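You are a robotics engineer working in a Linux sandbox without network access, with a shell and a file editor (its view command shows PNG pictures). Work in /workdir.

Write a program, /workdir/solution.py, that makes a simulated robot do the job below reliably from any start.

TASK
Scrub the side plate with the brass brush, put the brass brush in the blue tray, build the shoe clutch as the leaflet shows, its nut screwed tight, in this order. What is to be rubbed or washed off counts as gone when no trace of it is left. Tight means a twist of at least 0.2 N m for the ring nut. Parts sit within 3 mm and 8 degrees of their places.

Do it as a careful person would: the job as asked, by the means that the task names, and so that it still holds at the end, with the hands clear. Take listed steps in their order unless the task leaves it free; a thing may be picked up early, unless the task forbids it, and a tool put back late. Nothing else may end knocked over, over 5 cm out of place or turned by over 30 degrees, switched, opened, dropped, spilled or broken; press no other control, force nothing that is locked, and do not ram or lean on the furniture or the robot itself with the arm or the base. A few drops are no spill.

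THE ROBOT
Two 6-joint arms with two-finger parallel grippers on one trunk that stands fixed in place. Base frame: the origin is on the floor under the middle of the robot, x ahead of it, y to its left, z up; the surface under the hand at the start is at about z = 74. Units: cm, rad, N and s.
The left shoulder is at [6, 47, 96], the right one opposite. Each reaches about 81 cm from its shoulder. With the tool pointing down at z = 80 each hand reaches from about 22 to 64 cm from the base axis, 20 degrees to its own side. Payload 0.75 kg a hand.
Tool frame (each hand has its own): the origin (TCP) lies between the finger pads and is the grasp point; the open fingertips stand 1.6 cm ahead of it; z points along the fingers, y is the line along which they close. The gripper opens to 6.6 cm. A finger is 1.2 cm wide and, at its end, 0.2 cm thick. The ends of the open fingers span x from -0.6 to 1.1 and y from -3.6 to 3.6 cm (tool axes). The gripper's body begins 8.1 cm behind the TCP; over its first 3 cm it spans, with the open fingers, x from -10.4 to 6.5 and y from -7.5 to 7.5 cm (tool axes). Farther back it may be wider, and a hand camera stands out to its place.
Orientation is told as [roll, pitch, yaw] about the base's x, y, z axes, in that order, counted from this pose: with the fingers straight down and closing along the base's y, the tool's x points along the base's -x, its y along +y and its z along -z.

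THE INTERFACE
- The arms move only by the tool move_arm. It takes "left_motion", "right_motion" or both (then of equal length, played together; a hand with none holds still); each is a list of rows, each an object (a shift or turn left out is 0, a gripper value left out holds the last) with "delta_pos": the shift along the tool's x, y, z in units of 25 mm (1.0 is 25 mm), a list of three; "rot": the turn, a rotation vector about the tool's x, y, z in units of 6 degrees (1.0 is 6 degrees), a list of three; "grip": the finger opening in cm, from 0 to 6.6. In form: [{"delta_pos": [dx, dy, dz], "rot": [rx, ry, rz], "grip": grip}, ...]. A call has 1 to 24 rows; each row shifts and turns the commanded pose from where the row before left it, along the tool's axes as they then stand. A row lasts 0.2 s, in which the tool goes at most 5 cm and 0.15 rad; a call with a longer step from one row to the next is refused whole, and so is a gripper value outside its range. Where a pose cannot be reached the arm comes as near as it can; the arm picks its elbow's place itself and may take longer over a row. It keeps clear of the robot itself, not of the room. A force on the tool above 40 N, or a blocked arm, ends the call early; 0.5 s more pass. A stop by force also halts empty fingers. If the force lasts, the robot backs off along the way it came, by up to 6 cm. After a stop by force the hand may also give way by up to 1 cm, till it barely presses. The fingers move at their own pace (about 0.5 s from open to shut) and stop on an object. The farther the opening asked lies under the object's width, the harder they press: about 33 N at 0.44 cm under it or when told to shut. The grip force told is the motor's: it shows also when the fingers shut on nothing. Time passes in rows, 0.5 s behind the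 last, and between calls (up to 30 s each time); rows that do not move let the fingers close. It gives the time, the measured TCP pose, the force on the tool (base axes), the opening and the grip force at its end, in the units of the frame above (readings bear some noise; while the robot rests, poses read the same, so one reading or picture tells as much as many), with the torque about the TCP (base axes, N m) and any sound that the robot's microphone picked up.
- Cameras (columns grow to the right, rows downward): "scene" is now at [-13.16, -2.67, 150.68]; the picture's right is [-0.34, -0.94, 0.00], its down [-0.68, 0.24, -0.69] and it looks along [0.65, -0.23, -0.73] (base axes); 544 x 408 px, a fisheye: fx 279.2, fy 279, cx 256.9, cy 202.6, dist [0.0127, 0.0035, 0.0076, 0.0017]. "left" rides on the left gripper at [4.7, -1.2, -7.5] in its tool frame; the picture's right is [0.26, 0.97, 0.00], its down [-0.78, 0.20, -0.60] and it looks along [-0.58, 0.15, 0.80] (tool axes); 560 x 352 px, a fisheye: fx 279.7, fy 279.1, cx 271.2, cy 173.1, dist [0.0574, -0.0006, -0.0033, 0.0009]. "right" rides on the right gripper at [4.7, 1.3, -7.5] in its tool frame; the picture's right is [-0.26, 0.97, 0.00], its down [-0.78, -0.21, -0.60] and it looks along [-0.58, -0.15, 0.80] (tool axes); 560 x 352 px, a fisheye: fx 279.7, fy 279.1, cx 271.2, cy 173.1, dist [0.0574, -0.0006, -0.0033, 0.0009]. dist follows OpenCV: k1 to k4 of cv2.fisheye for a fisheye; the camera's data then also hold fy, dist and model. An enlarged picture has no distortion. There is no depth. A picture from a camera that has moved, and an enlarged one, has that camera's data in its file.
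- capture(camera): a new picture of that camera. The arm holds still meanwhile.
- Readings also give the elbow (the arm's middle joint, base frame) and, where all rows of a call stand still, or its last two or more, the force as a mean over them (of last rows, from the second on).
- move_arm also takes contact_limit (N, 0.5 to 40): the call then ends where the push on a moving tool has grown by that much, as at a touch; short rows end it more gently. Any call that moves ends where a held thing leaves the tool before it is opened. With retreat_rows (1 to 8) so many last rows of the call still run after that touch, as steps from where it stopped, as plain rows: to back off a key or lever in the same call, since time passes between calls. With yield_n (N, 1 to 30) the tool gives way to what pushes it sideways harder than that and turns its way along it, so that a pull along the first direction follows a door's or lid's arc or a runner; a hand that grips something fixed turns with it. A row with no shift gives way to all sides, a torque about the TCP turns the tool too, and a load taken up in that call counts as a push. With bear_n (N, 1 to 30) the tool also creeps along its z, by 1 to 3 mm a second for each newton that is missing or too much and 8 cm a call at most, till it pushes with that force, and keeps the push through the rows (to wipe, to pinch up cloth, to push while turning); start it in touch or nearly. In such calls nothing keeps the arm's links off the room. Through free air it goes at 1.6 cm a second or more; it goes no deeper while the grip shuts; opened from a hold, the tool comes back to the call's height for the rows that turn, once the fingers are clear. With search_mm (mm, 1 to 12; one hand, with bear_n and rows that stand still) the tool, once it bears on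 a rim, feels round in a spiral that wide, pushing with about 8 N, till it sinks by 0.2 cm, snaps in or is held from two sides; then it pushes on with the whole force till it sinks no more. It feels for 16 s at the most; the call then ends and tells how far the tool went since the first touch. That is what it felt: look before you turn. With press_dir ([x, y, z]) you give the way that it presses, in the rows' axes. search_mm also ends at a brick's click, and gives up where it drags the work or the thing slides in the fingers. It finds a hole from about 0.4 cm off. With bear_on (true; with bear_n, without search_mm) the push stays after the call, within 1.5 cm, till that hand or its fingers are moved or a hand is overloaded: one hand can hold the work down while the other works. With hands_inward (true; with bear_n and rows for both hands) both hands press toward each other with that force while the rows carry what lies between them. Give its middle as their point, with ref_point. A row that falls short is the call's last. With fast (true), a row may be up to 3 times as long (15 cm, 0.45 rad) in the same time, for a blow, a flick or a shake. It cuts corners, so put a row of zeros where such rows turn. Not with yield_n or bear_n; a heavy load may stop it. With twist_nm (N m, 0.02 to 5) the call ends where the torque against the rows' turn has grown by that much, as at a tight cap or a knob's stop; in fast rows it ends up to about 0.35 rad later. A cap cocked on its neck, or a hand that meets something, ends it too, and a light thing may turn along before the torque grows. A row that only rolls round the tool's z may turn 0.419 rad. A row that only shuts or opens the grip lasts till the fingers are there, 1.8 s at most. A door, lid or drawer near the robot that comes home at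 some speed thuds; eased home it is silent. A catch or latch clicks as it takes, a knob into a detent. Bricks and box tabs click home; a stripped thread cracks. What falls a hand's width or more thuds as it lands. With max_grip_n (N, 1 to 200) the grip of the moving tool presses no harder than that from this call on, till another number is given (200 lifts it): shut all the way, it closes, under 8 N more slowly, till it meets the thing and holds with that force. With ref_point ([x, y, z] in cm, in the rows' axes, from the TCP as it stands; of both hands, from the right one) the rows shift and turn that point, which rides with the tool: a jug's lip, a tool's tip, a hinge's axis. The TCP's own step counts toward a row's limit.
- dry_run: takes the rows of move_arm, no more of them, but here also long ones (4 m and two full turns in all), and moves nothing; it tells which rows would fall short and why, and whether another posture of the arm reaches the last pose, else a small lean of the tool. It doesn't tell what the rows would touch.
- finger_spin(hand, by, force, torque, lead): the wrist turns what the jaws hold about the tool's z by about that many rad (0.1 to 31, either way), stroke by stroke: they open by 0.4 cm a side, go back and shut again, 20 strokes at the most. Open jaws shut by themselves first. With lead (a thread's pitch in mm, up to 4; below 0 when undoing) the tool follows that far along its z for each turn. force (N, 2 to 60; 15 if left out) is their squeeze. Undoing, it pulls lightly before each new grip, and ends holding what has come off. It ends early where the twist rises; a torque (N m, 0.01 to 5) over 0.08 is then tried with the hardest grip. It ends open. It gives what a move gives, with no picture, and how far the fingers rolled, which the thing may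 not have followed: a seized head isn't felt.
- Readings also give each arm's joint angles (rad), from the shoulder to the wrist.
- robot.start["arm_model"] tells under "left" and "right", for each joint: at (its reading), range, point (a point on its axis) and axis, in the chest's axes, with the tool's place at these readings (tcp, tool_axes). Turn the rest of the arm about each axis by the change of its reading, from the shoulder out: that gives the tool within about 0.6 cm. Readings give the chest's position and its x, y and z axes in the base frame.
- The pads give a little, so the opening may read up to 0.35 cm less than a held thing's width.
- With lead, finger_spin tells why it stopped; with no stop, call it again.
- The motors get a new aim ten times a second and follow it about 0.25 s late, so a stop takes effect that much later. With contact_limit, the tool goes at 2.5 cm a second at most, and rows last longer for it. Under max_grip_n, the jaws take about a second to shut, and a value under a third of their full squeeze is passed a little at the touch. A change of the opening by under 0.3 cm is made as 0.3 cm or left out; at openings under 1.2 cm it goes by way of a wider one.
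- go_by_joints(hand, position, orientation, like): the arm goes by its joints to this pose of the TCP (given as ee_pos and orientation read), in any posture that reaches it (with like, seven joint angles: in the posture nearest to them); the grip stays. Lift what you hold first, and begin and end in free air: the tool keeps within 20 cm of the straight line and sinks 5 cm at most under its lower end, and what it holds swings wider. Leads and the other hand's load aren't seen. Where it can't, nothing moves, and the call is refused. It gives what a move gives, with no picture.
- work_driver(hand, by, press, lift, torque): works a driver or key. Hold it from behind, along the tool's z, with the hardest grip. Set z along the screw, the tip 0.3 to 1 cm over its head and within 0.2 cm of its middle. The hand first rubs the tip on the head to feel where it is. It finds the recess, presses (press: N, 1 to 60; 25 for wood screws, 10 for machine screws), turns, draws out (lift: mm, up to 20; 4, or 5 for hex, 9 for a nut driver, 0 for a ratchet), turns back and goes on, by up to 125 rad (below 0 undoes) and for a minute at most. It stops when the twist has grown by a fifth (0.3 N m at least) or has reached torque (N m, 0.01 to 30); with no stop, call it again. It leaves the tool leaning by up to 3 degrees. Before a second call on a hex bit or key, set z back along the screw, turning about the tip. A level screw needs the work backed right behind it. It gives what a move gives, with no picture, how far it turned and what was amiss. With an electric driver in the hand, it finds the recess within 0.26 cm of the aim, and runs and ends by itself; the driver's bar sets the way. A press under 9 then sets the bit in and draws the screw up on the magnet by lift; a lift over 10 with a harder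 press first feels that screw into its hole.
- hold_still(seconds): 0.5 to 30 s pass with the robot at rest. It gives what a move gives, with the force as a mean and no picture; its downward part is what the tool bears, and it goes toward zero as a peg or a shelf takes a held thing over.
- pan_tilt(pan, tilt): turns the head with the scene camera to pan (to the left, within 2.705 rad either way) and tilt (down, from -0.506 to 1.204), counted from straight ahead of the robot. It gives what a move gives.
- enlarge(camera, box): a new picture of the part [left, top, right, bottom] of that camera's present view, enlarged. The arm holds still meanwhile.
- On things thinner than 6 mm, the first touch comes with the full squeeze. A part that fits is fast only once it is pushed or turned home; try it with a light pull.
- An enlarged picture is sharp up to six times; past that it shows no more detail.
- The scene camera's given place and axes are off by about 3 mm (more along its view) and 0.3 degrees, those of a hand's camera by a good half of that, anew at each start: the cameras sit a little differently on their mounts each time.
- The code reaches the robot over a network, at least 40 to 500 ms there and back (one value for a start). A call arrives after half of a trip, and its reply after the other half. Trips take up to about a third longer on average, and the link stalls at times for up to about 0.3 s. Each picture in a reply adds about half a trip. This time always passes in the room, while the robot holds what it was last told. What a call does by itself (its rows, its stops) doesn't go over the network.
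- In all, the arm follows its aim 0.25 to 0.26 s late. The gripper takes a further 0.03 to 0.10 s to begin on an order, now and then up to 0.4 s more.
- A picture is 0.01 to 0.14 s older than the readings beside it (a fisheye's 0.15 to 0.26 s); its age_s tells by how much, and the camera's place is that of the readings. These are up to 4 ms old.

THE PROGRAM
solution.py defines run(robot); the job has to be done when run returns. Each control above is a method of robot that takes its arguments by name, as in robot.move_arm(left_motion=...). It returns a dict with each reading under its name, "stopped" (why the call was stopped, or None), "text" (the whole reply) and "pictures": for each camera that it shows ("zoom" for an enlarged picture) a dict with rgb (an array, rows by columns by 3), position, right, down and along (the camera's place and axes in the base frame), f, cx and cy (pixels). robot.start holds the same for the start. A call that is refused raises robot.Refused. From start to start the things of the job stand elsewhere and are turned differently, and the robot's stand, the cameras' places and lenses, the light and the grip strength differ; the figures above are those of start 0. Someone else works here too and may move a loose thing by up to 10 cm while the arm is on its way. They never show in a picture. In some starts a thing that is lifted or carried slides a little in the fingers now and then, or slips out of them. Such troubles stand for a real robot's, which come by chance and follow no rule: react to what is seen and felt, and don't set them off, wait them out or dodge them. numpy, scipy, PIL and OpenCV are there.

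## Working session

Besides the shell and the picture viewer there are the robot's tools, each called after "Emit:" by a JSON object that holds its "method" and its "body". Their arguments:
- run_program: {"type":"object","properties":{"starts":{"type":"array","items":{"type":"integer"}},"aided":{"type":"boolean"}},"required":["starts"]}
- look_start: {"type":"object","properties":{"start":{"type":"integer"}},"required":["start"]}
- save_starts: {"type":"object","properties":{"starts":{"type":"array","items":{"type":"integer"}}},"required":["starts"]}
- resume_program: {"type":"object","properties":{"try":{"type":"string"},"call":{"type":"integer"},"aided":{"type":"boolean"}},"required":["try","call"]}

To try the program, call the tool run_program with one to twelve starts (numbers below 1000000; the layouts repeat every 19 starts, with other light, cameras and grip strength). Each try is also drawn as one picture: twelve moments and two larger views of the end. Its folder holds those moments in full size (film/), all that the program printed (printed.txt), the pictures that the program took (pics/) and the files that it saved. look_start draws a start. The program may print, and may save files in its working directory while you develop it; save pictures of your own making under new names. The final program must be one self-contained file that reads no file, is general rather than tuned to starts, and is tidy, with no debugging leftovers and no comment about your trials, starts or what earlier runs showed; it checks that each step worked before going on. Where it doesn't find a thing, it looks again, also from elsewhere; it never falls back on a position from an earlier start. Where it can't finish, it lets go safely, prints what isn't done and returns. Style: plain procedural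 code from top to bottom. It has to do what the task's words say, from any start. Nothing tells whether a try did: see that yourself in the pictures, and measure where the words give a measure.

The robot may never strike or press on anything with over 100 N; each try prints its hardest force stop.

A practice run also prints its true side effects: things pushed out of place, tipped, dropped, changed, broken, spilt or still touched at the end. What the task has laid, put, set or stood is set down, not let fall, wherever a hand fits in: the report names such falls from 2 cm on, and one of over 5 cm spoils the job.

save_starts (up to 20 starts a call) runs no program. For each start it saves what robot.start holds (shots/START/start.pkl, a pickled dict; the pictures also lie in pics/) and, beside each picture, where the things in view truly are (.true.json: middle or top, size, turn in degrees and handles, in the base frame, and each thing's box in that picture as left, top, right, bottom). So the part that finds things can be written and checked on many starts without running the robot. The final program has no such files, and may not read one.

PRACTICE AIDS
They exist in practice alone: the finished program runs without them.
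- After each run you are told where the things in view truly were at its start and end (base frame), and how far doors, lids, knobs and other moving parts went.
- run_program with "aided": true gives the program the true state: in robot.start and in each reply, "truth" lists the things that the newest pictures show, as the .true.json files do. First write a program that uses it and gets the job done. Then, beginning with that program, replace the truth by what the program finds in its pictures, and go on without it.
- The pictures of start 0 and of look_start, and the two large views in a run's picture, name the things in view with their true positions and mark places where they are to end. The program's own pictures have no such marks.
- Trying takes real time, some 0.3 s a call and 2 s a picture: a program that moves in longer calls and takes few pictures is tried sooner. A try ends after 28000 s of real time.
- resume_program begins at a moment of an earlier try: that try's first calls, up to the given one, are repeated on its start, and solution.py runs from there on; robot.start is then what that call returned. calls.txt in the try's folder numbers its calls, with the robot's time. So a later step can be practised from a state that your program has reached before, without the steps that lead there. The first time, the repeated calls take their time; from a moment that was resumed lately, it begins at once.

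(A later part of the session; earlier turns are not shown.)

Emit:
{"method": "run_program", "body": {"starts": [3,5,7,10,0,8,18,6], "aided": true}}

```text
start 3: the program ran to its end; ended at 22 s after 24 calls; force stops 0; side effects: none; picture: runs/009_start3/film.png
truly, at the start (base frame, cm): brass brush middle [37.3, 6.0, 76.8], turned -90.0 degrees; side plate middle [38.0, 22.6, 76.7], turned -90.0 degrees; tin top [53.1, 30.2, 75.6], turned -90.0 degrees; clutch shoe middle [47.6, -5.6, 75.9], turned -38.0 degrees; clutch shoe middle [39.7, -19.2, 75.7], turned 131.0 degrees; clutch shoe middle [31.0, -14.1, 75.7], turned 91.0 degrees; clutch drum middle [56.6, -17.8, 77.6], turned 160.0 degrees; ring nut middle [59.7, -2.2, 75.8], turned -174.0 degrees; blue tray middle [53.1, 30.2, 76.1], turned -90.0 degrees; shoe clutch board middle [47.8, 8.0, 75.4], turned -90.0 degrees; drive plate on its holder middle [53.3, 8.0, 80.1], turned -90.0 degrees
truly, at the end (base frame, cm): brass brush middle [41.7, 11.0, 76.3], turned -118.0 degrees; side plate middle [38.0, 22.6, 76.7], turned -90.0 degrees; tin top [53.1, 30.2, 75.6], turned -90.0 degrees; clutch shoe middle [47.6, -5.6, 75.9], turned -38.0 degrees; clutch shoe middle [39.7, -19.2, 75.7], turned 131.0 degrees; clutch shoe middle [31.0, -14.1, 75.7], turned 91.0 degrees; clutch drum middle [56.6, -17.8, 77.6], turned 160.0 degrees; ring nut middle [59.7, -2.2, 75.8], turned -174.0 degrees; shoe clutch board middle [47.8, 8.0, 75.4], turned -90.0 degrees; drive plate on its holder middle [53.3, 8.0, 80.1], turned -90.0 degrees; blue tray middle [53.1, 30.2, 76.1], turned -90.0 degrees; shoe clutch leaflet middle [80.6, 11.3, 87.3], turned -98.0 degrees

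start 5: the program ran to its end; ended at 210 s after 145 calls; force stops 3, the hardest at 40 N; side effects: sc side is still touched; sc brush is still touched; picture: runs/009_start5/film.png
truly, at the start (base frame, cm): brass brush middle [32.3, -4.0, 76.8], turned -90.0 degrees; side plate middle [33.0, 12.6, 76.7], turned -90.0 degrees; tin top [48.1, 20.2, 75.6], turned -90.0 degrees; clutch shoe middle [40.2, -14.4, 75.9], turned 57.0 degrees; clutch shoe middle [41.2, -24.4, 75.9], turned -17.0 degrees; clutch shoe middle [29.0, -29.0, 75.7], turned -60.0 degrees; clutch drum middle [52.5, -21.2, 77.6], turned -90.0 degrees; ring nut middle [55.4, 11.2, 75.8], turned -91.0 degrees; blue tray middle [48.1, 20.2, 76.1], turned -90.0 degrees; shoe clutch board middle [42.8, -2.0, 75.4], turned -90.0 degrees; drive plate on its holder middle [48.3, -2.0, 80.1], turned -90.0 degrees
truly, at the end (base frame, cm): brass brush middle [34.9, 13.6, 79.3], turned -148.0 degrees; side plate middle [32.3, 10.9, 77.2], turned -98.0 degrees; tin top [48.1, 20.2, 75.6], turned -90.0 degrees; clutch shoe middle [40.2, -14.5, 75.9], turned 57.0 degrees; clutch shoe middle [41.2, -24.5, 75.9], turned -17.0 degrees; clutch shoe middle [29.0, -29.1, 75.7], turned -60.0 degrees; clutch drum middle [52.5, -21.2, 77.6], turned -90.0 degrees; ring nut middle [55.4, 11.2, 75.8], turned -91.0 degrees; shoe clutch board middle [42.8, -2.0, 75.4], turned -90.0 degrees; blue tray middle [48.1, 20.2, 76.1], turned -90.0 degrees; drive plate on its holder middle [48.3, -2.0, 80.1], turned -90.0 degrees

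start 7: the program ran to its end; ended at 18 s after 13 calls; force stops 0; side effects: none; picture: runs/009_start7/film.png
truly, at the start (base frame, cm): brass brush middle [37.3, -9.0, 76.8], turned -90.0 degrees; side plate middle [38.0, 7.6, 76.7], turned -90.0 degrees; tin top [53.1, 15.2, 75.6], turned -90.0 degrees; clutch shoe middle [45.0, -19.7, 75.9], turned -114.0 degrees; clutch shoe middle [32.1, -13.7, 75.9], turned -14.0 degrees; clutch shoe middle [30.8, -23.2, 75.7], turned 33.0 degrees; clutch drum middle [48.6, -32.5, 77.6], turned 87.0 degrees; ring nut middle [52.2, 7.2, 75.8], turned -73.0 degrees; shoe clutch board middle [47.8, -7.0, 75.4], turned -90.0 degrees; blue tray middle [53.1, 15.2, 76.1], turned -90.0 degrees; drive plate on its holder middle [53.3, -7.0, 80.1], turned -90.0 degrees; orange washing basket middle [63.3, 32.6, 78.2], turned -91.0 degrees; blue work shirt middle [65.6, 33.4, 78.8], its own corners (two of the hem, then the upper outer ends) [[64.9, 42.8, 74.8], [67.5, 32.3, 74.6], [52.7, 41.5, 75.6], [71.7, 40.2, 74.5]], the middle of its top edge [62.1, 22.3, 74.8], 12% lying open
truly, at the end (base frame, cm): brass brush middle [37.3, -9.0, 76.8], turned -90.0 degrees; side plate middle [38.0, 7.6, 76.7], turned -90.0 degrees; tin top [53.1, 15.2, 75.6], turned -90.0 degrees; clutch shoe middle [45.0, -19.7, 75.9], turned -114.0 degrees; clutch shoe middle [32.1, -13.7, 75.9], turned -14.0 degrees; clutch shoe middle [30.8, -23.2, 75.7], turned 33.0 degrees; clutch drum middle [48.6, -32.5, 77.6], turned 87.0 degrees; ring nut middle [52.2, 7.2, 75.8], turned -73.0 degrees; shoe clutch board middle [47.8, -7.0, 75.4], turned -90.0 degrees; drive plate on its holder middle [53.3, -7.0, 80.1], turned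 -90.0 degrees; blue tray middle [53.1, 15.2, 76.1], turned -90.0 degrees; shoe clutch leaflet middle [78.0, -5.0, 87.3], turned -85.0 degrees

start 10: the program ran to its end; ended at 164 s after 95 calls; force stops 0; side effects: sc brush is still touched; picture: runs/009_start10/film.png
truly, at the start (base frame, cm): brass brush middle [40.6, -0.1, 76.3], turned 85.0 degrees; side plate middle [38.0, 17.6, 76.7], turned -90.0 degrees; tin top [53.1, 25.2, 75.6], turned -90.0 degrees; clutch shoe middle [32.6, -1.3, 75.9], turned 56.0 degrees; clutch shoe middle [44.8, -20.1, 75.9], turned 20.0 degrees; clutch shoe middle [34.6, -22.0, 75.9], turned -37.0 degrees; clutch drum middle [57.8, -22.5, 77.6], turned 7.0 degrees; ring nut middle [32.5, -9.0, 75.8], turned -27.0 degrees; blue tray middle [53.1, 25.2, 76.1], turned -90.0 degrees; shoe clutch board middle [47.8, 3.0, 75.4], turned -90.0 degrees; drive plate on its holder middle [53.3, 3.0, 80.1], turned -90.0 degrees; orange washing basket middle [64.5, 43.8, 78.2], turned -93.0 degrees; blue work shirt middle [66.8, 44.5, 78.8], its own corners (two of the hem, then the upper outer ends) [[66.4, 53.9, 74.8], [68.7, 43.3, 74.6], [54.2, 53.1, 75.6], [73.1, 51.1, 74.5]], the middle of its top edge [62.9, 33.5, 74.8], 12% lying open
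truly, at the end (base frame, cm): brass brush middle [38.0, 20.2, 78.7], turned -88.0 degrees; side plate middle [38.0, 17.6, 76.7], turned -89.0 degrees; tin top [53.1, 25.2, 75.6], turned -90.0 degrees; clutch shoe middle [32.6, -1.3, 75.9], turned 56.0 degrees; clutch shoe middle [44.8, -20.2, 75.9], turned 20.0 degrees; clutch shoe middle [34.6, -22.0, 75.9], turned -37.0 degrees; clutch drum middle [57.8, -22.5, 77.6], turned 7.0 degrees; ring nut middle [32.5, -9.0, 75.8], turned -27.0 degrees; shoe clutch board middle [47.8, 3.0, 75.4], turned -90.0 degrees; drive plate on its holder middle [53.3, 3.0, 80.1], turned -90.0 degrees; blue tray middle [53.1, 25.2, 76.1], turned -90.0 degrees; orange washing basket middle [64.5, 43.8, 78.2], turned -93.0 degrees; blue work shirt middle [66.8, 44.5, 78.8], its own corners (two of the hem, then the upper outer ends) [[66.4, 53.9, 74.8], [68.7, 43.3, 74.6], [54.2, 53.1, 75.6], [73.1, 51.1, 74.5]], the middle of its top edge [62.9, 33.5, 74.8], 12% lying open; shoe clutch leaflet middle [77.7, -6.9, 87.3], turned -92.0 degrees

start 0: the program ran to its end; ended at 66 s after 59 calls; force stops 0; side effects: none; picture: runs/009_start0/film.png
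truly, at the start (base frame, cm): brass brush middle [30.7, -2.0, 75.5], turned -101.0 degrees; side plate middle [38.0, 17.6, 76.7], turned -90.0 degrees; tin top [53.1, 25.2, 75.6], turned -90.0 degrees; clutch shoe middle [60.7, -9.2, 75.9], turned 40.0 degrees; clutch shoe middle [42.0, -18.3, 75.9], turned -38.0 degrees; clutch shoe middle [30.1, -15.4, 75.4], turned -69.0 degrees; clutch drum middle [57.9, -22.4, 77.6], turned 81.0 degrees; ring nut middle [35.8, 9.4, 75.8], turned -102.0 degrees; shoe clutch board middle [47.8, 3.0, 75.4], turned -90.0 degrees; blue tray middle [53.1, 25.2, 76.1], turned -90.0 degrees; drive plate on its holder middle [53.3, 3.0, 80.1], turned -90.0 degrees
truly, at the end (base frame, cm): brass brush middle [30.7, -2.0, 75.5], turned -101.0 degrees; side plate middle [38.0, 17.6, 76.7], turned -90.0 degrees; tin top [53.1, 25.2, 75.6], turned -90.0 degrees; clutch shoe middle [56.1, -10.0, 75.9], turned 2.0 degrees; clutch shoe middle [53.7, 0.0, 79.2], turned -120.0 degrees; clutch shoe middle [30.1, -15.4, 75.4], turned -69.0 degrees; clutch drum middle [57.9, -22.4, 77.6], turned 81.0 degrees; ring nut middle [35.8, 9.4, 75.8], turned -102.0 degrees; drive plate on its holder middle [53.3, 3.0, 80.1], turned -90.0 degrees; shoe clutch leaflet middle [76.2, -2.8, 87.3], turned -91.0 degrees; shoe clutch board middle [47.8, 3.0, 75.4], turned -90.0 degrees; blue tray middle [53.1, 25.2, 76.1], turned -90.0 degrees

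start 8: the program ran to its end; ended at 831 s after 556 calls; force stops 0; side effects: none; picture: runs/009_start8/film.png
truly, at the start (base frame, cm): brass brush middle [34.7, -4.3, 76.1], turned 45.0 degrees; side plate middle [38.0, 17.6, 76.7], turned -90.0 degrees; tin top [53.1, 25.2, 75.6], turned -90.0 degrees; clutch shoe middle [47.6, -10.5, 75.9], turned -38.0 degrees; clutch shoe middle [42.1, -18.2, 75.9], turned -38.0 degrees; clutch shoe middle [33.0, -18.8, 75.9], turned 175.0 degrees; clutch drum middle [56.5, -22.2, 77.6], turned 0.0 degrees; ring nut middle [39.6, 24.9, 75.8], turned -92.0 degrees; shoe clutch board middle [47.8, 3.0, 75.4], turned -90.0 degrees; drive plate on its holder middle [53.3, 3.0, 80.1], turned -90.0 degrees; blue tray middle [53.1, 25.2, 76.1], turned -90.0 degrees
truly, at the end (base frame, cm): brass brush middle [34.5, -4.2, 76.1], turned 43.0 degrees; side plate middle [53.3, 3.1, 80.1], turned -121.0 degrees; tin top [53.1, 25.3, 75.6], turned -90.0 degrees; clutch shoe middle [55.7, 5.0, 79.2], turned -1.0 degrees; clutch shoe middle [50.5, 4.3, 79.2], turned 119.0 degrees; clutch shoe middle [53.7, 0.1, 79.2], turned -120.0 degrees; clutch drum middle [53.3, 3.1, 81.0], turned 10.0 degrees; ring nut middle [53.3, 3.1, 84.0], turned 150.0 degrees; blue tray middle [53.1, 25.3, 76.1], turned -90.0 degrees

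start 18: the program ran to its end; ended at 214 s after 170 calls; force stops 0; side effects: none; picture: runs/009_start18/film.png
truly, at the start (base frame, cm): brass brush middle [37.7, -3.9, 75.9], turned -52.0 degrees; side plate middle [43.0, 17.6, 76.7], turned -90.0 degrees; tin top [58.1, 25.2, 75.6], turned -90.0 degrees; clutch shoe middle [52.0, -9.1, 75.9], turned 177.0 degrees; clutch shoe middle [49.9, -24.8, 75.4], turned 16.0 degrees; clutch shoe middle [41.7, -24.2, 75.6], turned 98.0 degrees; clutch drum middle [62.5, -16.2, 77.6], turned -90.0 degrees; ring nut middle [51.6, 16.0, 75.8], turned 109.0 degrees; shoe clutch board middle [52.8, 3.0, 75.4], turned -90.0 degrees; drive plate on its holder middle [58.3, 3.0, 80.1], turned -90.0 degrees; blue tray middle [58.1, 25.2, 76.1], turned -90.0 degrees
truly, at the end (base frame, cm): brass brush middle [37.7, -3.9, 75.9], turned -52.0 degrees; side plate middle [58.3, 3.0, 80.1], turned 0.0 degrees; tin top [58.1, 25.2, 75.6], turned -90.0 degrees; clutch shoe middle [58.7, -0.1, 79.2], turned -120.0 degrees; clutch shoe middle [55.5, 4.2, 79.2], turned 119.0 degrees; clutch shoe middle [60.7, 4.8, 79.2], turned 0.0 degrees; clutch drum middle [62.5, -16.2, 77.6], turned -90.0 degrees; ring nut middle [51.6, 16.0, 75.8], turned 109.0 degrees; blue tray middle [58.1, 25.2, 76.1], turned -90.0 degrees

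start 6: the program ran to its end; ended at 132 s after 118 calls; force stops 0; side effects: none; picture: runs/009_start6/film.png
truly, at the start (base frame, cm): brass brush middle [39.8, -6.2, 76.8], turned -131.0 degrees; side plate middle [43.0, 7.6, 76.7], turned -90.0 degrees; tin top [58.1, 15.2, 75.6], turned -90.0 degrees; clutch shoe middle [49.4, -19.2, 75.9], turned 164.0 degrees; clutch shoe middle [51.0, -31.4, 75.9], turned 90.0 degrees; clutch shoe middle [40.1, -26.0, 75.9], turned -38.0 degrees; clutch drum middle [61.0, -27.9, 77.6], turned -178.0 degrees; ring nut middle [62.7, 4.3, 75.8], turned -176.0 degrees; shoe clutch board middle [52.8, -7.0, 75.4], turned -90.0 degrees; blue tray middle [58.1, 15.2, 76.1], turned -90.0 degrees; drive plate on its holder middle [58.3, -7.0, 80.1], turned -90.0 degrees
truly, at the end (base frame, cm): brass brush middle [39.8, -6.2, 76.8], turned -131.0 degrees; side plate middle [43.0, 7.6, 76.7], turned -90.0 degrees; tin top [58.1, 15.2, 75.6], turned -90.0 degrees; clutch shoe middle [55.5, -5.8, 79.2], turned 120.0 degrees; clutch shoe middle [58.7, -10.0, 79.2], turned -120.0 degrees; clutch shoe middle [42.2, -23.0, 75.9], turned 1.0 degrees; clutch drum middle [61.0, -27.9, 77.6], turned -178.0 degrees; ring nut middle [62.7, 4.3, 75.8], turned -176.0 degrees; shoe clutch board middle [52.8, -7.0, 75.4], turned -90.0 degrees; drive plate on its holder middle [58.4, -7.0, 80.1], turned -90.0 degrees; blue tray middle [58.1, 15.2, 76.1], turned -90.0 degrees
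```

```bash
cd /workdir && for s in 3 7 5 10 0 8 18 6; do echo "== $s"; grep -E "FAILED|OK |STOP|truth|  !" runs/009_start$s/log.txt | cut -c1-260; done
```

```text
== 3
[24 22]   ! move_arm stopped in row 7 (left hand): the held thing left the tool; the commanded pose is now the measured one stopped in row 7 (left hand): the held thing left the tool; the commanded pose is now the measured one
[24 22]   move l 15 to [35.   24.91 82.48] by [-2.25 25.38  2.05] err [  3.9  -15.28  -0.49] dq -205 324 -561* 7* 155* -1309* F [ 1. -1. -0.] w0.00 e1.22 tz0.02 STOP
[24 22] FAILED scrub_plate the left arm was stopped on its way, or lost its load
== 7
[13 17] take FAILED the brush is not where it was seen
[13 17] FAILED scrub_plate the brush is not where it was seen
== 5
[54 64]   ! move_arm stopped in row 11 (left hand): the force on the tool passed its limit at 40 N (the readings are from after the stop); the commanded pose is now the measured one stops so far: 1, the hardest at 40 N | stopped in row 11 (left hand): the forc
[54 64]   move l 24 to [29.7  10.5  78.62] by [-0.27  0.46 -1.02] err [ 0.73 -0.81  0.79] dq 3 26 -82* 4 81* -33 F [-5.  8. -1.] w1.24 e1.40 tz-0.08 STOP
[56 66]   ! move_arm None stops so far: 1, the hardest at 40 N
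[57 68]   ! move_arm None stops so far: 1, the hardest at 40 N
[59 70]   ! move_arm None stops so far: 1, the hardest at 40 N
[60 73]   ! move_arm None stops so far: 1, the hardest at 40 N
[61 76]   ! move_arm None stops so far: 1, the hardest at 40 N
[63 78]   ! move_arm None stops so far: 1, the hardest at 40 N
[64 80]   ! move_arm None stops so far: 1, the hardest at 40 N
[66 82]   ! move_arm None stops so far: 1, the hardest at 40 N
[67 86]   ! move_arm None stops so far: 1, the hardest at 40 N
[68 88]   ! move_arm None stops so far: 1, the hardest at 40 N
[70 90]   ! move_arm None stops so far: 1, the hardest at 40 N
[71 93]   ! move_arm None stops so far: 1, the hardest at 40 N
[73 95]   ! move_arm None stops so far: 1, the hardest at 40 N
[74 98]   ! move_arm None stops so far: 1, the hardest at 40 N
[75 101]   ! move_arm None stops so far: 1, the hardest at 40 N
[77 102]   ! move_arm None stops so far: 1, the hardest at 40 N
[78 105]   ! move_arm None stops so far: 1, the hardest at 40 N
[80 107]   ! move_arm None stops so far: 1, the hardest at 40 N
[81 110]   ! move_arm None stops so far: 1, the hardest at 40 N
[82 113]   ! move_arm None stops so far: 1, the hardest at 40 N
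[84 114]   ! move_arm None stops so far: 1, the hardest at 40 N
[85 116]   ! move_arm None stops so far: 1, the hardest at 40 N
[87 118]   ! move_arm None stops so far: 1, the hardest at 40 N
[89 120]   ! move_arm None stops so far: 1, the hardest at 40 N
[91 122]   ! move_arm None stops so far: 1, the hardest at 40 N
[92 125]   ! move_arm None stops so far: 1, the hardest at 40 N
[93 128]   ! move_arm None stops so far: 1, the hardest at 40 N
[95 130]   ! move_arm None stops so far: 1, the hardest at 40 N
[96 132]   ! move_arm None stops so far: 1, the hardest at 40 N
[98 134]   ! move_arm None stops so far: 1, the hardest at 40 N
[99 138]   ! move_arm None stops so far: 1, the hardest at 40 N
[100 141]   ! move_arm None stops so far: 1, the hardest at 40 N
[102 142]   ! move_arm None stops so far: 1, the hardest at 40 N
[103 145]   ! move_arm None stops so far: 1, the hardest at 40 N
[105 147]   ! move_arm None stops so far: 1, the hardest at 40 N
[106 150]   ! move_arm None stops so far: 1, the hardest at 40 N
[107 153]   ! move_arm None stops so far: 1, the hardest at 40 N
[109 154]   ! move_arm None stops so far: 1, the hardest at 40 N
[110 157]   ! move_arm None stops so far: 1, the hardest at 40 N
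[112 159]   ! move_arm None stops so far: 1, the hardest at 40 N
[113 162]   ! move_arm stopped in row 10 (left hand): the force on the tool passed its limit at 40 N (the readings are from after the stop); the commanded pose is now the measured one stops so far: 2, the hardest at 40 N | stopped in row 10 (left hand): the fo
[113 162]   move l 24 to [32.86  8.81 77.73] by [-0.21  0.23 -0.8 ] err [-0.03 -0.73  0.8 ] dq -1* 5 -46* 1* 67* 2 F [ 0. -1.  3.] w1.08 e1.58 tz0.03 STOP
[115 163]   ! move_arm None stops so far: 2, the hardest at 40 N
[116 166]   ! move_arm None stops so far: 2, the hardest at 40 N
[118 168]   ! move_arm None stops so far: 2, the hardest at 40 N
[119 170]   ! move_arm stopped in row 9 (left hand): the force on the tool passed its limit at 40 N (the readings are from after the stop); the commanded pose is now the measured one stops so far: 3, the hardest at 40 N | stopped in row 9 (left hand): the forc
[119 170]   move l 24 to [29.78 10.59 77.69] by [-0.11  0.21 -0.87] err [ 0.96 -1.28  0.89] dq -0 17 -71 3* 44* -31* F [  9. -10.  -0.] w1.08 e1.43 tz-0.21 STOP
[121 172]   ! move_arm None stops so far: 3, the hardest at 40 N
[122 174]   ! move_arm None stops so far: 3, the hardest at 40 N
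[124 176]   ! move_arm None stops so far: 3, the hardest at 40 N
[125 180]   ! move_arm None stops so far: 3, the hardest at 40 N
[126 183]   ! move_arm None stops so far: 3, the hardest at 40 N
[128 184]   ! move_arm None stops so far: 3, the hardest at 40 N
[129 186]   ! move_arm None stops so far: 3, the hardest at 40 N
[131 188]   ! move_arm None stops so far: 3, the hardest at 40 N
[133 189]   ! move_arm None stops so far: 3, the hardest at 40 N
[135 191]   ! move_arm None stops so far: 3, the hardest at 40 N
[136 195]   ! move_arm None stops so far: 3, the hardest at 40 N
[137 198]   ! move_arm None stops so far: 3, the hardest at 40 N
[139 199]   ! move_arm None stops so far: 3, the hardest at 40 N
[140 202]   ! move_arm None stops so far: 3, the hardest at 40 N
[142 204]   ! move_arm None stops so far: 3, the hardest at 40 N
[143 207]   ! move_arm None stops so far: 3, the hardest at 40 N
[144 210]   ! move_arm None stops so far: 3, the hardest at 40 N
[145 210] FAILED scrub_plate the plate is not where it was seen
== 10
[95 163] FAILED scrub_plate the plate is not where it was seen
== 0
[40 47] OK fit_shoe
[49 51] OK clear_view
[59 66]   ! move_arm stopped in row 5 (right hand): the held thing left the tool; the commanded pose is now the measured one stopped in row 5 (right hand): the held thing left the tool; the commanded pose is now the measured one
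[59 66]   move r 20 to [39.06 -8.49 80.05] by [-19.32   0.37   0.56] err [19.37 -0.47  7.74] dq 119 159* -575 -2012 -27* 2935 F [-10. -10.   3.] w0.00 e1.01 tz0.15 STOP
[59 66] put_down FAILED the right arm was stopped on its way, or lost its load
[59 66] FAILED fit_shoe the right arm was stopped on its way, or lost its load
== 8
[36 37] OK fit_shoe
[44 41] OK clear_view
[93 104] OK fit_shoe
[101 108] OK clear_view
[141 161] OK fit_shoe
[148 165] OK clear_view
[184 206] OK fit_plate
[190 210] OK clear_view
[232 252] OK fit_drum
[237 256] OK clear_view
[238 256] truth [('clutch drum', [53.3, 3.0, 81.0], 12.0, 0), ('ring nut', [39.6, 24.9, 75.8], -92.0, 0)]
[264 290] OK fit_nut
[265 290] truth [('clutch drum', [53.3, 3.0, 81.0], 12.0, 0), ('ring nut', [53.3, 3.0, 85.0], 167.0, 0), ('drive plate ', [53.3, 3.0, 80.1], -90.0, 0)]
[550 825] OK screw_nut
[555 829] OK clear_view
[556 829] truth [('clutch drum', [53.3, 3.1, 81.0], 10.0, 0), ('ring nut', [53.3, 3.1, 84.0], 150.0, 0)]
== 18
[41 48] OK fit_shoe
[49 52] OK clear_view
[94 120] OK fit_shoe
[102 124] OK clear_view
[133 167] OK fit_shoe
[140 171] OK clear_view
[164 207] OK fit_plate
[170 211] OK clear_view
[170 211] FAILED fit_drum the drum is not in sight
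== 6
[40 38] OK fit_shoe
[48 42] OK clear_view
[90 96] OK fit_shoe
[98 100] OK clear_view
[118 132] take FAILED the shoe 3 is not where it was seen
[118 132] FAILED fit_shoe the shoe 3 is not where it was seen
```

```bash
cd /workdir && nproc; ls -la --time-style=full-iso runs/009_start8/ | head -20; ls -la --time-style=full-iso runs/009_start8/pics | awk '{print $7, $9}' | sed -n '4~40p'; for s in 3 7 5 10 0 8 18 6; do ls -la --time-style=full-iso runs/009_start$s/log.txt; done
```

```text
2
total 26024
drwxr-xr-x  4 agent agent     4096 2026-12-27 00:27:27.538822422 +0000 .
drwxr-xr-x 35 agent agent     4096 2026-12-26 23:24:18.930683951 +0000 ..
-rw-r--r--  1 agent agent    11226 1970-01-01 00:00:00.000000000 +0000 calls.txt
drwxr-xr-x  2 agent agent     4096 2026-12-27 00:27:27.486822420 +0000 film
-rw-r--r--  1 agent agent  1206249 1970-01-01 00:00:00.000000000 +0000 film.png
-rw-r--r--  1 agent agent    80527 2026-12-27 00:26:41.502820739 +0000 log.txt
-rw-r--r--  1 agent agent 25217474 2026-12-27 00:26:39.378820662 +0000 looks.pkl
drwxr-xr-x  2 agent agent    20480 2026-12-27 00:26:41.495203081 +0000 pics
-rw-r--r--  1 agent agent        0 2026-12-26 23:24:18.246981526 +0000 printed.txt
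-rw-r--r--  1 agent agent    81185 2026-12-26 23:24:17.719412458 +0000 solution.py
00:00:00.000000000 000_left.json
00:00:00.000000000 036_zoom.json
00:00:00.000000000 088_zoom.json
00:00:00.000000000 129_zoom.json
00:00:00.000000000 177_zoom.json
00:00:00.000000000 219_zoom.json
00:00:00.000000000 254_zoom.json
00:00:00.000000000 292_zoom.json
00:00:00.000000000 348_zoom.json
00:00:00.000000000 411_zoom.json
00:00:00.000000000 475_zoom.json
00:00:00.000000000 538_zoom.json
00:00:00.000000000 605_zoom.json
-rw-r--r-- 1 agent agent 2872 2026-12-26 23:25:26.694326677 +0000 runs/009_start3/log.txt
-rw-r--r-- 1 agent agent 1210 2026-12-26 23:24:59.482685433 +0000 runs/009_start7/log.txt
-rw-r--r-- 1 agent agent 27220 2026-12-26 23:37:03.710711903 +0000 runs/009_start5/log.txt
-rw-r--r-- 1 agent agent 14335 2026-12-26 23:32:38.406702207 +0000 runs/009_start10/log.txt
-rw-r--r-- 1 agent agent 8304 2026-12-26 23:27:37.921157245 +0000 runs/009_start0/log.txt
-rw-r--r-- 1 agent agent 80527 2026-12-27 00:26:41.502820739 +0000 runs/009_start8/log.txt
-rw-r--r-- 1 agent agent 27321 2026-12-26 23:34:11.162705597 +0000 runs/009_start18/log.txt
-rw-r--r-- 1 agent agent 17424 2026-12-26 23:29:48.726696005 +0000 runs/009_start6/log.txt
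```

```bash
cd /workdir && awk '/===== screw_nut/{f=1} f' runs/009_start8/log.txt | cut -c1-200 | head -90
```

```text
[265 290] ===== screw_nut
[265 290] longest_stroke
[265 290]    -> longest_stroke left p40 [ -81. -183.] cpu1.6
[265 290] park right
[266 297]   move l 18 to [51.13  2.19 88.85] by [-0.85 -2.74 -0.77] err [-0.11 -0.05  0.06] dq -2 -0* -2* -2* 5* 3* F [-11.  16.   2.] w4.54 e0.70 tz0.17 
[267 297]     fit holder q0.62 d [ 0.49 -0.32  0.94] r [-0.5 -0.   1.8] 3
[267 297]     hand l off [ 0.26  0.54 -0.67] twist [-2.2  2.5  0.7] band [ 6. 30. 13.  7. 10.  7.]
[268 298]   move l 2 to [53.03  2.49 86.55] by [ 2.51  0.01 -1.42] err [ 0.19  0.22 -0.01] dq 4 -4 8 3* -6* -6* F [-13.  18.  -0.] w4.54 e0.56 tz-0.16 
[269 298]     fit holder q0.76 d [-0.03  0.14  0.  ] r [-0.1 -0.2 -1.5] 3
[269 298]     hand l off [ 0.32  0.39 -0.67] twist [-2.2  2.6  2.3] band [ 6. 30. 13.  8. 12.  9.]
[270 300]   move l 1 to [53.03  2.49 86.55] by [-0.24 -0.06  0.01] err [-0.04 -0.28 -0.13] dq -4* 8* -9* 3* -2* 2 F [ 16. -22.  -5.] w4.54 e0.60 tz0.19 
[271 300]     fit holder q0.77 d [-0.02 -0.03 -0.03] r [0.1 0.2 0.9] 1
[271 300]     hand l off [ 0.31  0.44 -0.65] twist [-2.3  2.5  1.3] band [ 6. 30. 13.  8. 12.  9.]
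[272 301]   move l 1 to [53.03  2.49 86.55] by [0.04 0.23 0.11] err [-0.04 -0.16  0.04] dq -2* 4* -9* -1* 3* 0* F [-13.  19.   2.] w4.54 e0.57 tz-0.18 
[273 301]     fit holder q0.77 d [0.02 0.01 0.03] r [-0.1 -0.2 -0.1] 1
[273 301]     hand l off [ 0.32  0.42 -0.67] twist [-2.2  2.7  1.5] band [ 6. 30. 13.  8. 12.  9.]
[275 308]   move l 14 to [53.52  3.03 86.4 ] by [ 0.47  0.53 -0.17] err [-0.27  0.36 -1.24] dq -0 17 -2 17 15 -1* F [-27.  19.   0.] w2.69 e0.61 tz0.05 
[276 308]     fit nut q0.91 d [-0.04  0.03  0.08] r [-0.2 -0.3  0.4] 1
[276 308]     fit holder q0.73 d [-0.38  1.01 -0.83] r [ 1.4  0.6 -0.5] 3
[276 308]     hand l off [0.56 0.11 0.67] twist [-3.6  2.1  1.9] band [ 6. 30. 13.  8. 12.  9.]
[276 308]     misfit z8.20 [-0.02 -0.02  0.93] r [-0.2 -0.2 -0.5]
[278 314]   move l 14 to [53.03  2.49 86.48] by [-0.55 -0.52  0.44] err [-0.11 -0.27 -0.  ] dq -4* 4 -8 -1* 1 6* F [-12.  18.   2.] w4.58 e0.58 tz-0.12 
[279 314]     fit holder q0.69 d [0.03 0.01 0.05] r [-0.3  1.  -0.7] 1
[279 314]     hand l off [ 0.16  0.36 -0.73] twist [-1.9  1.6  2.1] band [ 6. 30. 13.  8. 12.  9.]
[280 315]   move l 1 to [53.03  2.49 86.48] by [0.26 0.33 0.06] err [ 0.08  0.01 -0.1 ] dq 1* 2* -1* 0* -3* -4* F [ 16. -23.  -4.] w4.58 e0.58 tz0.15 
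[281 315]     fit holder q0.74 d [-0.01  0.01 -0.07] r [ 0.3 -0.9  0. ] 1
[281 315]     hand l off [ 0.29  0.39 -0.66] twist [-2.2  2.6  2.1] band [ 6. 30. 13.  8. 12.  9.]
[282 317]   move l 1 to [53.03  2.49 86.48] by [-0.2  -0.04  0.03] err [-0.08 -0.06 -0.16] dq -1* -1 6 -2* -6 -8* F [ 16. -22.  -4.] w4.58 e0.61 tz0.18 
[283 317]     fit holder q0.69 d [-0.02 -0.03 -0.02] r [-0.1  0.3  1. ] 1
[283 317]     hand l off [ 0.28  0.41 -0.65] twist [-2.1  2.3  1.2] band [ 6. 30. 13.  8. 12.  9.]
[285 322]   move l 14 to [53.52  3.03 86.33] by [ 0.29  0.84 -1.38] err [-0.03  0.17  0.04] dq 1* -2* 0* 6* 7* -4* F [-19.  14.   3.] w2.69 e0.62 tz0.07 
[286 322]     fit nut q0.91 d [-0.22  0.03  0.02] r [-0.3 -0.6  0.5] 1
[286 322]     fit holder q0.75 d [-0.    0.03  0.06] r [-0.1 -0.   0.8] 1
[286 322]     hand l off [0.57 0.07 0.62] twist [-3.5  2.2  1. ] band [ 6. 30. 13.  8. 12.  9.]
[286 322]     misfit z8.20 [-0.01 -0.05  0.88] r [-0.2 -0.2 -1.1]
[288 327]   move l 14 to [53.03  2.49 86.43] by [-0.09 -0.9   1.45] err [-0.04 -0.07  0.03] dq -1* 5 -11 -2* 9 2* F [-12.  16.   2.] w4.58 e0.56 tz-0.02 
[289 327]     fit holder q0.76 d [0.03 0.01 0.  ] r [ 0.2 -0.3  0.1] 1
[289 327]     hand l off [ 0.29  0.42 -0.65] twist [-2.3  2.7  1.1] band [ 6. 30. 13.  8. 12.  9.]
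[291 334]   move l 14 to [53.52  3.03 86.28] by [ 0.23  0.9  -1.46] err [-0.05  0.1   0.12] dq -1* -8 10 7* -4 -11* F [-18.  12.   4.] w2.66 e0.66 tz0.10 
[292 334]     fit nut q0.89 d [-0.11  0.03  0.11] r [-0.1 -0.4  0.2] 1
[292 334]     fit holder q0.74 d [-0.02 -0.02  0.  ] r [ 0.2 -0.1 -0.8] 1
[292 334]     hand l off [0.6  0.11 0.62] twist [-3.7  2.3  1.9] band [ 6. 30. 13.  8. 12.  9.]
[292 334]     misfit z8.20 [ 0.01 -0.02  0.83] r [-0.3 -0.   1.2]
[294 339]   move l 14 to [53.03  2.49 86.38] by [-0.19 -1.03  1.53] err [ 0.03  0.11 -0.02] dq 2* -7 15 1* -10 -3* F [-12.  17.   0.] w4.58 e0.59 tz-0.10 
[295 339]     fit holder q0.77 d [-0.02 -0.02  0.02] r [ 0.   0.1 -0.4] 1
[295 339]     hand l off [ 0.3   0.44 -0.66] twist [-2.3  2.6  1.4] band [ 6. 30. 13.  8. 12.  9.]
[297 345]   move l 14 to [53.52  3.03 86.23] by [ 0.13  0.88 -1.43] err [-0.01  0.1   0.06] dq 2* -2 1 -0* 4 5* F [-21.  15.   3.] w2.69 e0.63 tz0.20 
[298 345]     fit nut q0.89 d [-0.09  0.03  0.04] r [ 0.  -0.4 -0. ] 1
[298 345]     fit holder q0.73 d [ 0.02  0.02 -0.01] r [-0.1  0.1 -0.8] 1
[298 345]     hand l off [0.56 0.08 0.63] twist [-3.6  2.1  2.7] band [ 6. 30. 13.  8. 12.  9.]
[298 345]     misfit z8.20 [-0.02 -0.03  0.77] r [-0.3 -0.1  0.6]
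[300 351]   move l 14 to [53.03  2.49 86.32] by [-0.21 -0.91  1.44] err [ 0.02 -0.08 -0.05] dq -1* 9 -16 -1* 10 -4* F [-10.  14.   1.] w4.58 e0.56 tz-0.12 
[301 351]     fit holder q0.76 d [-0.01  0.01 -0.  ] r [-0.  -0.1 -0.1] 1
[301 351]     hand l off [ 0.31  0.42 -0.66] twist [-2.3  2.7  1.5] band [ 6. 30. 13.  8. 12.  9.]
[303 358]   move l 14 to [53.52  3.03 86.18] by [ 0.16  0.88 -1.39] err [-0.06  0.07  0.02] dq -1* -6 10 4* -4 3* F [-19.  12.   1.] w2.66 e0.62 tz0.11 
[304 358]     fit nut q0.89 d [-0.11  0.03  0.03] r [ 0.1 -0.6 -0.1] 1
[304 358]     fit holder q0.74 d [-0.01  0.01 -0.02] r [ 0.   0.1 -0.2] 1
[304 358]     hand l off [0.55 0.07 0.65] twist [-3.6  2.   2.9] band [ 6. 30. 13.  8. 12.  9.]
[304 358]     misfit z8.20 [-0.03 -0.05  0.72] r [-0.4 -0.2  0.2]
[306 363]   move l 14 to [53.03  2.49 86.27] by [-0.25 -1.05  1.38] err [-0.02  0.03  0.02] dq 1* -8 14 1* -10 0* F [-11.  17.   1.] w4.54 e0.60 tz-0.08 
[307 363]     fit holder q0.76 d [ 0.04 -0.02  0.  ] r [ 0.   0.  -0.6] 1
[307 363]     hand l off [ 0.27  0.44 -0.66] twist [-2.3  2.6  2.1] band [ 6. 30. 13.  8. 12.  9.]
[309 369]   move l 14 to [53.52  3.03 86.12] by [ 0.28  0.92 -1.45] err [-0.05  0.12  0.06] dq 1* -1 -3 3* 9 0* F [-20.  14.   4.] w2.69 e0.60 tz0.10 
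[310 369]     fit nut q0.86 d [-0.16  0.04  0.08] r [-0.2 -0.6  0.4] 1
[310 369]     fit holder q0.76 d [ 0.01 -0.02 -0.01] r [-0.   0.1 -0.2] 1
[310 369]     hand l off [0.53 0.09 0.66] twist [-3.6  1.9  3.1] band [ 6. 30. 13.  8. 12.  9.]
[310 369]     misfit z8.20 [-0.04 -0.03  0.68] r [-0.3 -0.4 -0.3]
[312 374]   move l 14 to [53.03  2.49 86.23] by [-0.19 -1.01  1.41] err [ 0.01 -0.01  0.03] dq 0* 3 -7 -4* 5 1* F [-12.  16.   1.] w4.58 e0.59 tz-0.08 
[313 374]     fit holder q0.76 d [-0.01  0.02  0.  ] r [ 0.1 -0.   0.9] 1
[313 374]     hand l off [ 0.27  0.44 -0.66] twist [-2.3  2.6  1.2] band [ 6. 30. 13.  8. 12.  9.]
[315 381]   move l 14 to [53.52  3.03 86.08] by [ 0.18  0.88 -1.52] err [-0.04  0.07  0.13] dq -1* -5 3 6* 2 -2* F [-22.  14.   4.] w2.66 e0.60 tz0.13 
[316 381]     fit nut q0.88 d [-0.05  0.04  0.08] r [-0.2 -0.7  0.4] 1
[316 381]     fit holder q0.77 d [ 0.05 -0.01 -0.01] r [-0.1 -0.  -0.4] 1
[316 381]     hand l off [0.47 0.1  0.67] twist [-3.6  1.8  3.5] band [ 6. 30. 13.  8. 12.  9.]
[316 381]     misfit z8.20 [-0.06 -0.01  0.64] r [-0.4 -0.5  0.2]
[318 386]   move l 14 to [53.03  2.49 86.19] by [-0.25 -0.93  1.54] err [-0.   -0.05  0.03] dq -0* 3 -8 -3* 5 9* F [-12.  17.   2.] w4.54 e0.57 tz-0.02 
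[319 386]     fit holder q0.76 d [-0.   -0.03  0.01] r [-0.1  0.   0. ] 1
[319 386]     hand l off [ 0.27  0.45 -0.67] twist [-2.2  2.6  1.2] band [ 6. 30. 13.  8. 12.  9.]
[321 393]   move l 14 to [53.52  3.03 86.04] by [ 0.24  0.9  -1.56] err [-0.09  0.05  0.16] dq -1* -10 13 4* -5 -10* F [-19.  12.   4.] w2.69 e0.59 tz0.06 
[322 393]     fit nut q0.90 d [-0.01  0.03  0.09] r [-0.3 -0.5  0.5] 1
[322 393]     fit holder q0.78 d [-0.   -0.01 -0.01] r [ 0.  -0.  -0.2] 1
[322 393]     hand l off [0.47 0.11 0.68] twist [-3.6  1.9  3.7] band [ 6. 30. 13.  8. 12.  9.]
[322 393]     misfit z8.20 [-0.05 -0.    0.59] r [-0.3 -0.3  0.5]
[324 398]   move l 14 to [53.03  2.49 86.14] by [-0.22 -1.    1.62] err [ 0.07  0.03 -0.06] dq 1* 2 -1 2* -1 0* F [-12.  18.   1.] w4.58 e0.57 tz-0.08 
[325 398]     fit holder q0.78 d [0.01 0.03 0.01] r [0.  0.1 0. ] 1
[325 398]     hand l off [ 0.26  0.42 -0.68] twist [-2.2  2.6  1.2] band [ 6. 30. 13.  8. 12.  9.]
[327 404]   move l 14 to [53.52  3.03 85.99] by [ 0.18  0.86 -1.51] err [-0.1   0.01  0.12] dq -3* -6 5 10* -0 -13* F [-18.  10.   2.] w2.66 e0.58 tz0.09 
[328 404]     fit nut q0.88 d [-0.02  0.03  0.05] r [-0.2 -0.8  0.3] 1
[328 404]     fit holder q0.78 d [-0.02  0.01  0.01] r [ 0.   0.  -0.1] 1
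[328 404]     hand l off [0.49 0.1  0.67] twist [-3.6  1.8  3.8] band [ 6. 30. 13.  8. 12.  9.]
```

```bash
cd /workdir && awk '/===== screw_nut/{f=1} f' runs/009_start8/log.txt | grep -E "misfit|move l 14 to \[53.5|fit nut" | cut -c1-200 | awk '{printf "%s", $0; if ($0 ~ /misfit/) printf "\n"; else printf " | "}' | sed -e 's/  */ /g' -e 's/move l 14 to//' -e 's/dq [^F]*//' | cut -c1-260 | tail -34
```

```text
[345 438]  [53.52 3.03 85.84] by [ 0.11 1. -1.48] err [-0.08 -0.1 0.1 ] F [-17. 10. 1.] w2.69 e0.63 tz0.11 | [346 438] fit nut q0.86 d [-0.03 0.03 -0.02] r [ 0.3 0.1 -0.5] 1 | [346 438] misfit z8.20 [ 0.04 -0.11 0.39] r [ 0.1 0.3 -0.6]
[351 448]  [53.52 3.03 85.79] by [ 0.07 1. -1.61] err [ 0. -0.04 0.23] F [-16. 10. 4.] w2.69 e0.66 tz0.09 | [352 448] fit nut q0.88 d [0.04 0.03 0.11] r [ 0.2 0.2 -0.3] 1 | [352 448] misfit z8.20 [ 0.02 -0.08 0.35] r [ 0.1 -0. 0.4]
[357 459]  [53.52 3.03 85.75] by [ 0.06 0.96 -1.42] err [-0. -0.03 0.06] F [-16. 11. 2.] w2.69 e0.64 tz0.09 | [358 459] fit nut q0.89 d [-0.05 0.03 -0.02] r [ 0.1 0.2 -0.1] 1 | [358 459] misfit z8.20 [ 0.02 -0.08 0.31] r [0.4 0.1 0. ]
[365 471]  [53.52 3.03 85.71] by [ 0.12 1.03 -1.59] err [-0.01 -0.02 0.2 ] F [-16. 10. 4.] w2.69 e0.65 tz0.09 | [366 471] fit nut q0.85 d [0.02 0.02 0.14] r [ 0.2 0.3 -0.3] 1 | [366 471] misfit z8.20 [ 0.01 -0.08 0.26] r [0.4 0.3 0.5]
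[371 482]  [53.52 3.03 85.66] by [ 0.15 1.02 -1.36] err [ 0.01 -0.01 -0.01] F [-18. 12. 2.] w2.66 e0.65 tz0.10 | [372 482] fit nut q0.80 d [-0.17 0.03 -0.01] r [ 0.2 0.2 -0.3] 1 | [372 482] misfit z8.20 [ 0.02 -0.1 0.2 ] r [ 0.4 0.1 -1.4]
[377 493]  [53.52 3.03 85.61] by [-0.12 0.95 -1.55] err [-0.04 -0.13 0.22] F [-15. 9. 2.] w2.69 e0.69 tz0.13 | [378 493] fit nut q0.81 d [0.12 0.02 0.01] r [ 0.3 0.4 -0.6] 1 | [378 493] misfit z8.20 [ 0.03 -0.08 0.15] r [0.4 0.3 1.2]
[383 505]  [53.52 3.03 85.56] by [ 0.05 1.02 -1.41] err [-0.02 -0.03 0.09] F [-14. 8. 1.] w2.66 e0.68 tz0.15 | [384 505] fit nut q0.80 d [-0.05 0.02 0.03] r [ 0.1 0.1 -0.3] 1 | [384 505] misfit z8.20 [ 0.02 -0.09 0.1 ] r [0.3 0.3 1.1]
[389 517]  [53.52 3.03 85.51] by [ 0.09 1.02 -1.51] err [0.02 0. 0.14] F [-16. 11. 4.] w2.69 e0.67 tz0.05 | [390 517] fit nut q0.80 d [-0.03 0.03 0.1 ] r [ 0.1 -0.1 -0.1] 1 | [390 517] misfit z8.20 [ 0.02 -0.07 0.06] r [0.2 0.1 0.9]
[395 529]  [53.52 3.03 85.46] by [ 0.12 1.02 -1.36] err [-0.01 -0.02 -0.01] F [-16. 11. 2.] w2.69 e0.65 tz0.06 | [396 529] fit nut q0.77 d [-0.11 0.02 -0.03] r [ 0.1 0.1 -0.1] 1 | [396 529] misfit z8.20 [ 0.01 -0.04 0.02] r [0.2 0. 0. ]
[401 540]  [53.52 3.03 85.42] by [ 0.09 0.99 -1.48] err [ 0.02 -0. 0.09] F [-17. 10. 2.] w2.66 e0.65 tz0.23 | [402 540] fit nut q0.71 d [-0.04 0.03 0.03] r [-0.2 0. 0.3] 1 | [402 540] misfit z8.20 [ 0.02 -0.09 -0.04] r [0.1 0.4 0.7]
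[407 552]  [53.52 3.03 85.36] by [-0. 1.02 -1.5 ] err [-0.02 0.06 0.17] F [-17. 9. 2.] w2.69 e0.68 tz0.29 | [408 552] fit nut q0.72 d [-0.12 0.03 0.11] r [-0.1 0.3 0.2] 1 | [408 552] misfit z8.20 [ 0.01 -0.07 -0.04] r [0.1 0.2 0.9]
[413 563]  [53.52 3.03 85.37] by [ 0.02 0.96 -1.61] err [-0. -0.07 0.15] F [-16. 10. 2.] w2.69 e0.65 tz0.31 | [414 563] fit nut q0.69 d [0.02 0.03 0. ] r [-0.4 0.3 0.7] 1 | [414 563] misfit z8.20 [ 0.02 -0.09 -0.04] r [0.2 0.2 0.6]
[419 574]  [53.52 3.03 85.36] by [ 0.01 1.02 -1.51] err [0.01 0.06 0.09] F [-16. 10. 5.] w2.69 e0.67 tz0.23 | [420 574] fit nut q0.70 d [-0.15 0.03 0.03] r [-0.3 0.2 0.6] 1 | [420 574] misfit z8.20 [ 0.02 -0.07 -0.04] r [0.2 0.2 1.1]
[425 585]  [53.52 3.03 85.37] by [ 0.18 1.01 -1.44] err [0.01 0.01 0.09] F [-17. 10. 3.] w2.69 e0.67 tz0.27 | [426 585] fit nut q0.69 d [-0.09 0.03 -0.01] r [-0.1 0.3 0.2] 1 | [426 585] misfit z8.20 [ 0.02 -0.07 -0.03] r [0.2 0.2 0.7]
[431 597]  [53.52 3.03 85.37] by [ 0.07 1. -1.55] err [-0.03 -0.02 0.17] F [-16. 10. 2.] w2.69 e0.68 tz0.28 | [432 597] fit nut q0.71 d [-0.02 0.03 0.03] r [-0.2 0.3 0.5] 1 | [432 597] misfit z8.20 [ 0.03 -0.07 -0.04] r [0.2 0. 0.9]
[437 607]  [53.52 3.03 85.37] by [-0.05 0.99 -1.61] err [-0.01 -0.21 0.18] F [-17. 10. 2.] w2.69 e0.66 tz0.28 | [438 607] fit nut q0.69 d [ 0.16 0.04 -0.06] r [-0.3 0.6 0.6] 1 | [438 607] misfit z8.20 [ 0.03 -0.09 -0.04] r [0.1 0. 0.4]
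[443 619]  [53.52 3.03 85.36] by [ 0.04 1.04 -1.4 ] err [ 0.01 -0. 0.09] F [-16. 11. 3.] w2.69 e0.68 tz0.27 | [444 619] fit nut q0.69 d [-0.1 0.03 0.01] r [-0.2 0.4 0.3] 1 | [444 619] misfit z8.20 [ 0.02 -0.07 -0.04] r [0.2 0.1 1.2]
[449 631]  [53.52 3.03 85.37] by [ 0.02 1.02 -1.57] err [0.02 0.13 0.13] F [-16. 9. 3.] w2.69 e0.68 tz0.29 | [450 631] fit nut q0.70 d [-0.16 0.03 0.12] r [-0.3 0.5 0.6] 1 | [450 631] misfit z8.20 [ 0.02 -0.07 -0.04] r [0.3 0.1 1. ]
[455 641]  [53.52 3.03 85.36] by [ 0.03 0.98 -1.51] err [0.03 0.05 0.07] F [-15. 10. 3.] w2.69 e0.66 tz0.22 | [456 641] fit nut q0.68 d [-0.15 0.03 -0.01] r [-0.5 0. 0.9] 1 | [456 641] misfit z8.20 [ 0.02 -0.06 -0.03] r [ 0.3 -0. 0.8]
[461 652]  [53.52 3.03 85.37] by [ 0.15 1.01 -1.5 ] err [-0.05 -0.03 0.1 ] F [-16. 11. 3.] w2.69 e0.67 tz0.25 | [462 652] fit nut q0.69 d [-0.03 0.04 -0.02] r [-0.2 0.3 0.4] 1 | [462 652] misfit z8.20 [ 0.03 -0.08 -0.04] r [ 0.2 -0. 0.6]
[467 663]  [53.52 3.03 85.36] by [ 0.05 1.04 -1.45] err [0.04 0.06 0.11] F [-16. 11. 2.] w2.69 e0.68 tz0.24 | [468 663] fit nut q0.68 d [-0.15 0.03 0.08] r [-0.2 0.4 0.5] 1 | [468 663] misfit z8.20 [ 0.03 -0.07 -0.04] r [0.3 0. 1. ]
[473 675]  [53.52 3.03 85.37] by [ 0.14 0.96 -1.57] err [-0.02 -0.21 0.18] F [-17. 10. 3.] w2.69 e0.66 tz0.26 | [474 675] fit nut q0.67 d [ 0.16 0.04 -0.07] r [-0.2 0.4 0.3] 1 | [474 675] misfit z8.20 [ 0.03 -0.1 -0.05] r [0.2 0.1 0.8]
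[479 687]  [53.52 3.03 85.35] by [ 0.02 1. -1.47] err [ 0. -0.07 0.15] F [-17. 10. 3.] w2.69 e0.66 tz0.27 | [480 687] fit nut q0.70 d [-0.01 0.03 0. ] r [-0.3 0.6 0.5] 1 | [480 687] misfit z8.20 [ 0.03 -0.09 -0.04] r [ 0.2 -0. 0.2]
[485 699]  [53.52 3.03 85.36] by [ 0.1 1.04 -1.49] err [-0.01 -0.09 0.11] F [-18. 11. 3.] w2.69 e0.67 tz0.31 | [486 699] fit nut q0.69 d [-0.05 0.03 -0.03] r [-0.2 0.2 0.4] 1 | [486 699] misfit z8.20 [ 0.03 -0.08 -0.04] r [0.1 0.1 1. ]
[491 711]  [53.52 3.03 85.36] by [-0.02 0.95 -1.57] err [ 0.03 -0.1 0.12] F [-16. 10. 3.] w2.69 e0.66 tz0.23 | [492 711] fit nut q0.68 d [ 0.01 0.03 -0.05] r [-0.2 0.1 0.4] 1 | [492 711] misfit z8.20 [ 0.03 -0.08 -0.04] r [0.2 0. 0.6]
[497 723]  [53.52 3.03 85.36] by [-0.02 0.99 -1.42] err [-0.02 0.04 0.06] F [-16. 10. 3.] w2.69 e0.68 tz0.26 | [498 723] fit nut q0.70 d [-0.14 0.03 0.01] r [-0.2 0.2 0.4] 1 | [498 723] misfit z8.20 [ 0.03 -0.08 -0.04] r [ 0.2 -0. 0.7]
[503 735]  [53.52 3.03 85.36] by [ 0.04 0.99 -1.5 ] err [ 0.01 -0.23 0.11] F [-15. 10. 3.] w2.69 e0.66 tz0.23 | [504 735] fit nut q0.67 d [ 0.09 0.04 -0.1 ] r [-0.3 0.1 0.5] 1 | [504 735] misfit z8.20 [ 0.03 -0.11 -0.05] r [ 0.1 -0. 0.9]
[509 747]  [53.52 3.03 85.35] by [ 0.05 1.03 -1.48] err [-0.01 -0.1 0.1 ] F [-16. 10. 3.] w2.69 e0.66 tz0.22 | [510 747] fit nut q0.69 d [-0.05 0.04 -0.06] r [-0.4 -0.2 0.7] 1 | [510 747] misfit z8.20 [ 0.03 -0.09 -0.04] r [ 0.1 -0. 0.9]
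[515 759]  [53.52 3.03 85.36] by [ 0.03 0.98 -1.54] err [ 0.01 -0.05 0.13] F [-16. 9. 3.] w2.69 e0.66 tz0.17 | [516 759] fit nut q0.69 d [-0.06 0.03 0.04] r [-0.2 -0.2 0.5] 1 | [516 759] misfit z8.20 [ 0.03 -0.1 -0.05] r [-0.1 0. 0.7]
[521 770]  [53.52 3.03 85.36] by [-0.05 0.99 -1.55] err [0.02 0.02 0.11] F [-16. 11. 3.] w2.69 e0.67 tz0.26 | [522 770] fit nut q0.71 d [-0.11 0.04 0.04] r [-0.5 -0.3 0.8] 1 | [522 770] misfit z8.20 [ 0.03 -0.1 -0.05] r [-0. -0. 1.1]
[527 782]  [53.52 3.03 85.36] by [ 0.18 1.03 -1.49] err [-0.01 -0.01 0.09] F [-17. 10. 3.] w2.69 e0.67 tz0.31 | [528 782] fit nut q0.71 d [-0.12 0.03 0.03] r [-0.4 -0.1 0.7] 1 | [528 782] misfit z8.20 [ 0.03 -0.1 -0.05] r [0.1 0. 1. ]
[533 794]  [53.52 3.03 85.35] by [-0. 0.99 -1.49] err [ 0. -0.04 0.09] F [-16. 10. 3.] w2.69 e0.67 tz0.25 | [534 794] fit nut q0.70 d [-0.08 0.03 -0.02] r [-0.5 -0. 1. ] 1 | [534 794] misfit z8.20 [ 0.02 -0.09 -0.04] r [0.1 0.1 1.1]
[539 805]  [53.52 3.03 85.36] by [ 0.16 0.98 -1.55] err [ 0. -0.11 0.08] F [-16. 10. 3.] w2.69 e0.66 tz0.29 | [540 805] fit nut q0.68 d [-0.05 0.04 -0.05] r [-0.2 -0.1 0.4] 1 | [540 805] misfit z8.20 [ 0.03 -0.11 -0.05] r [0.1 0.1 1. ]
[545 817]  [53.52 3.03 85.35] by [ 0.02 0.98 -1.34] err [-0.01 0.02 0.05] F [-16. 9. 1.] w2.69 e0.66 tz0.26 | [546 817] fit nut q0.71 d [-0.16 0.04 -0.03] r [-0.4 -0. 0.7] 1 | [546 817] misfit z8.20 [ 0.03 -0.09 -0.05] r [0.2 0. 0.4]
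```

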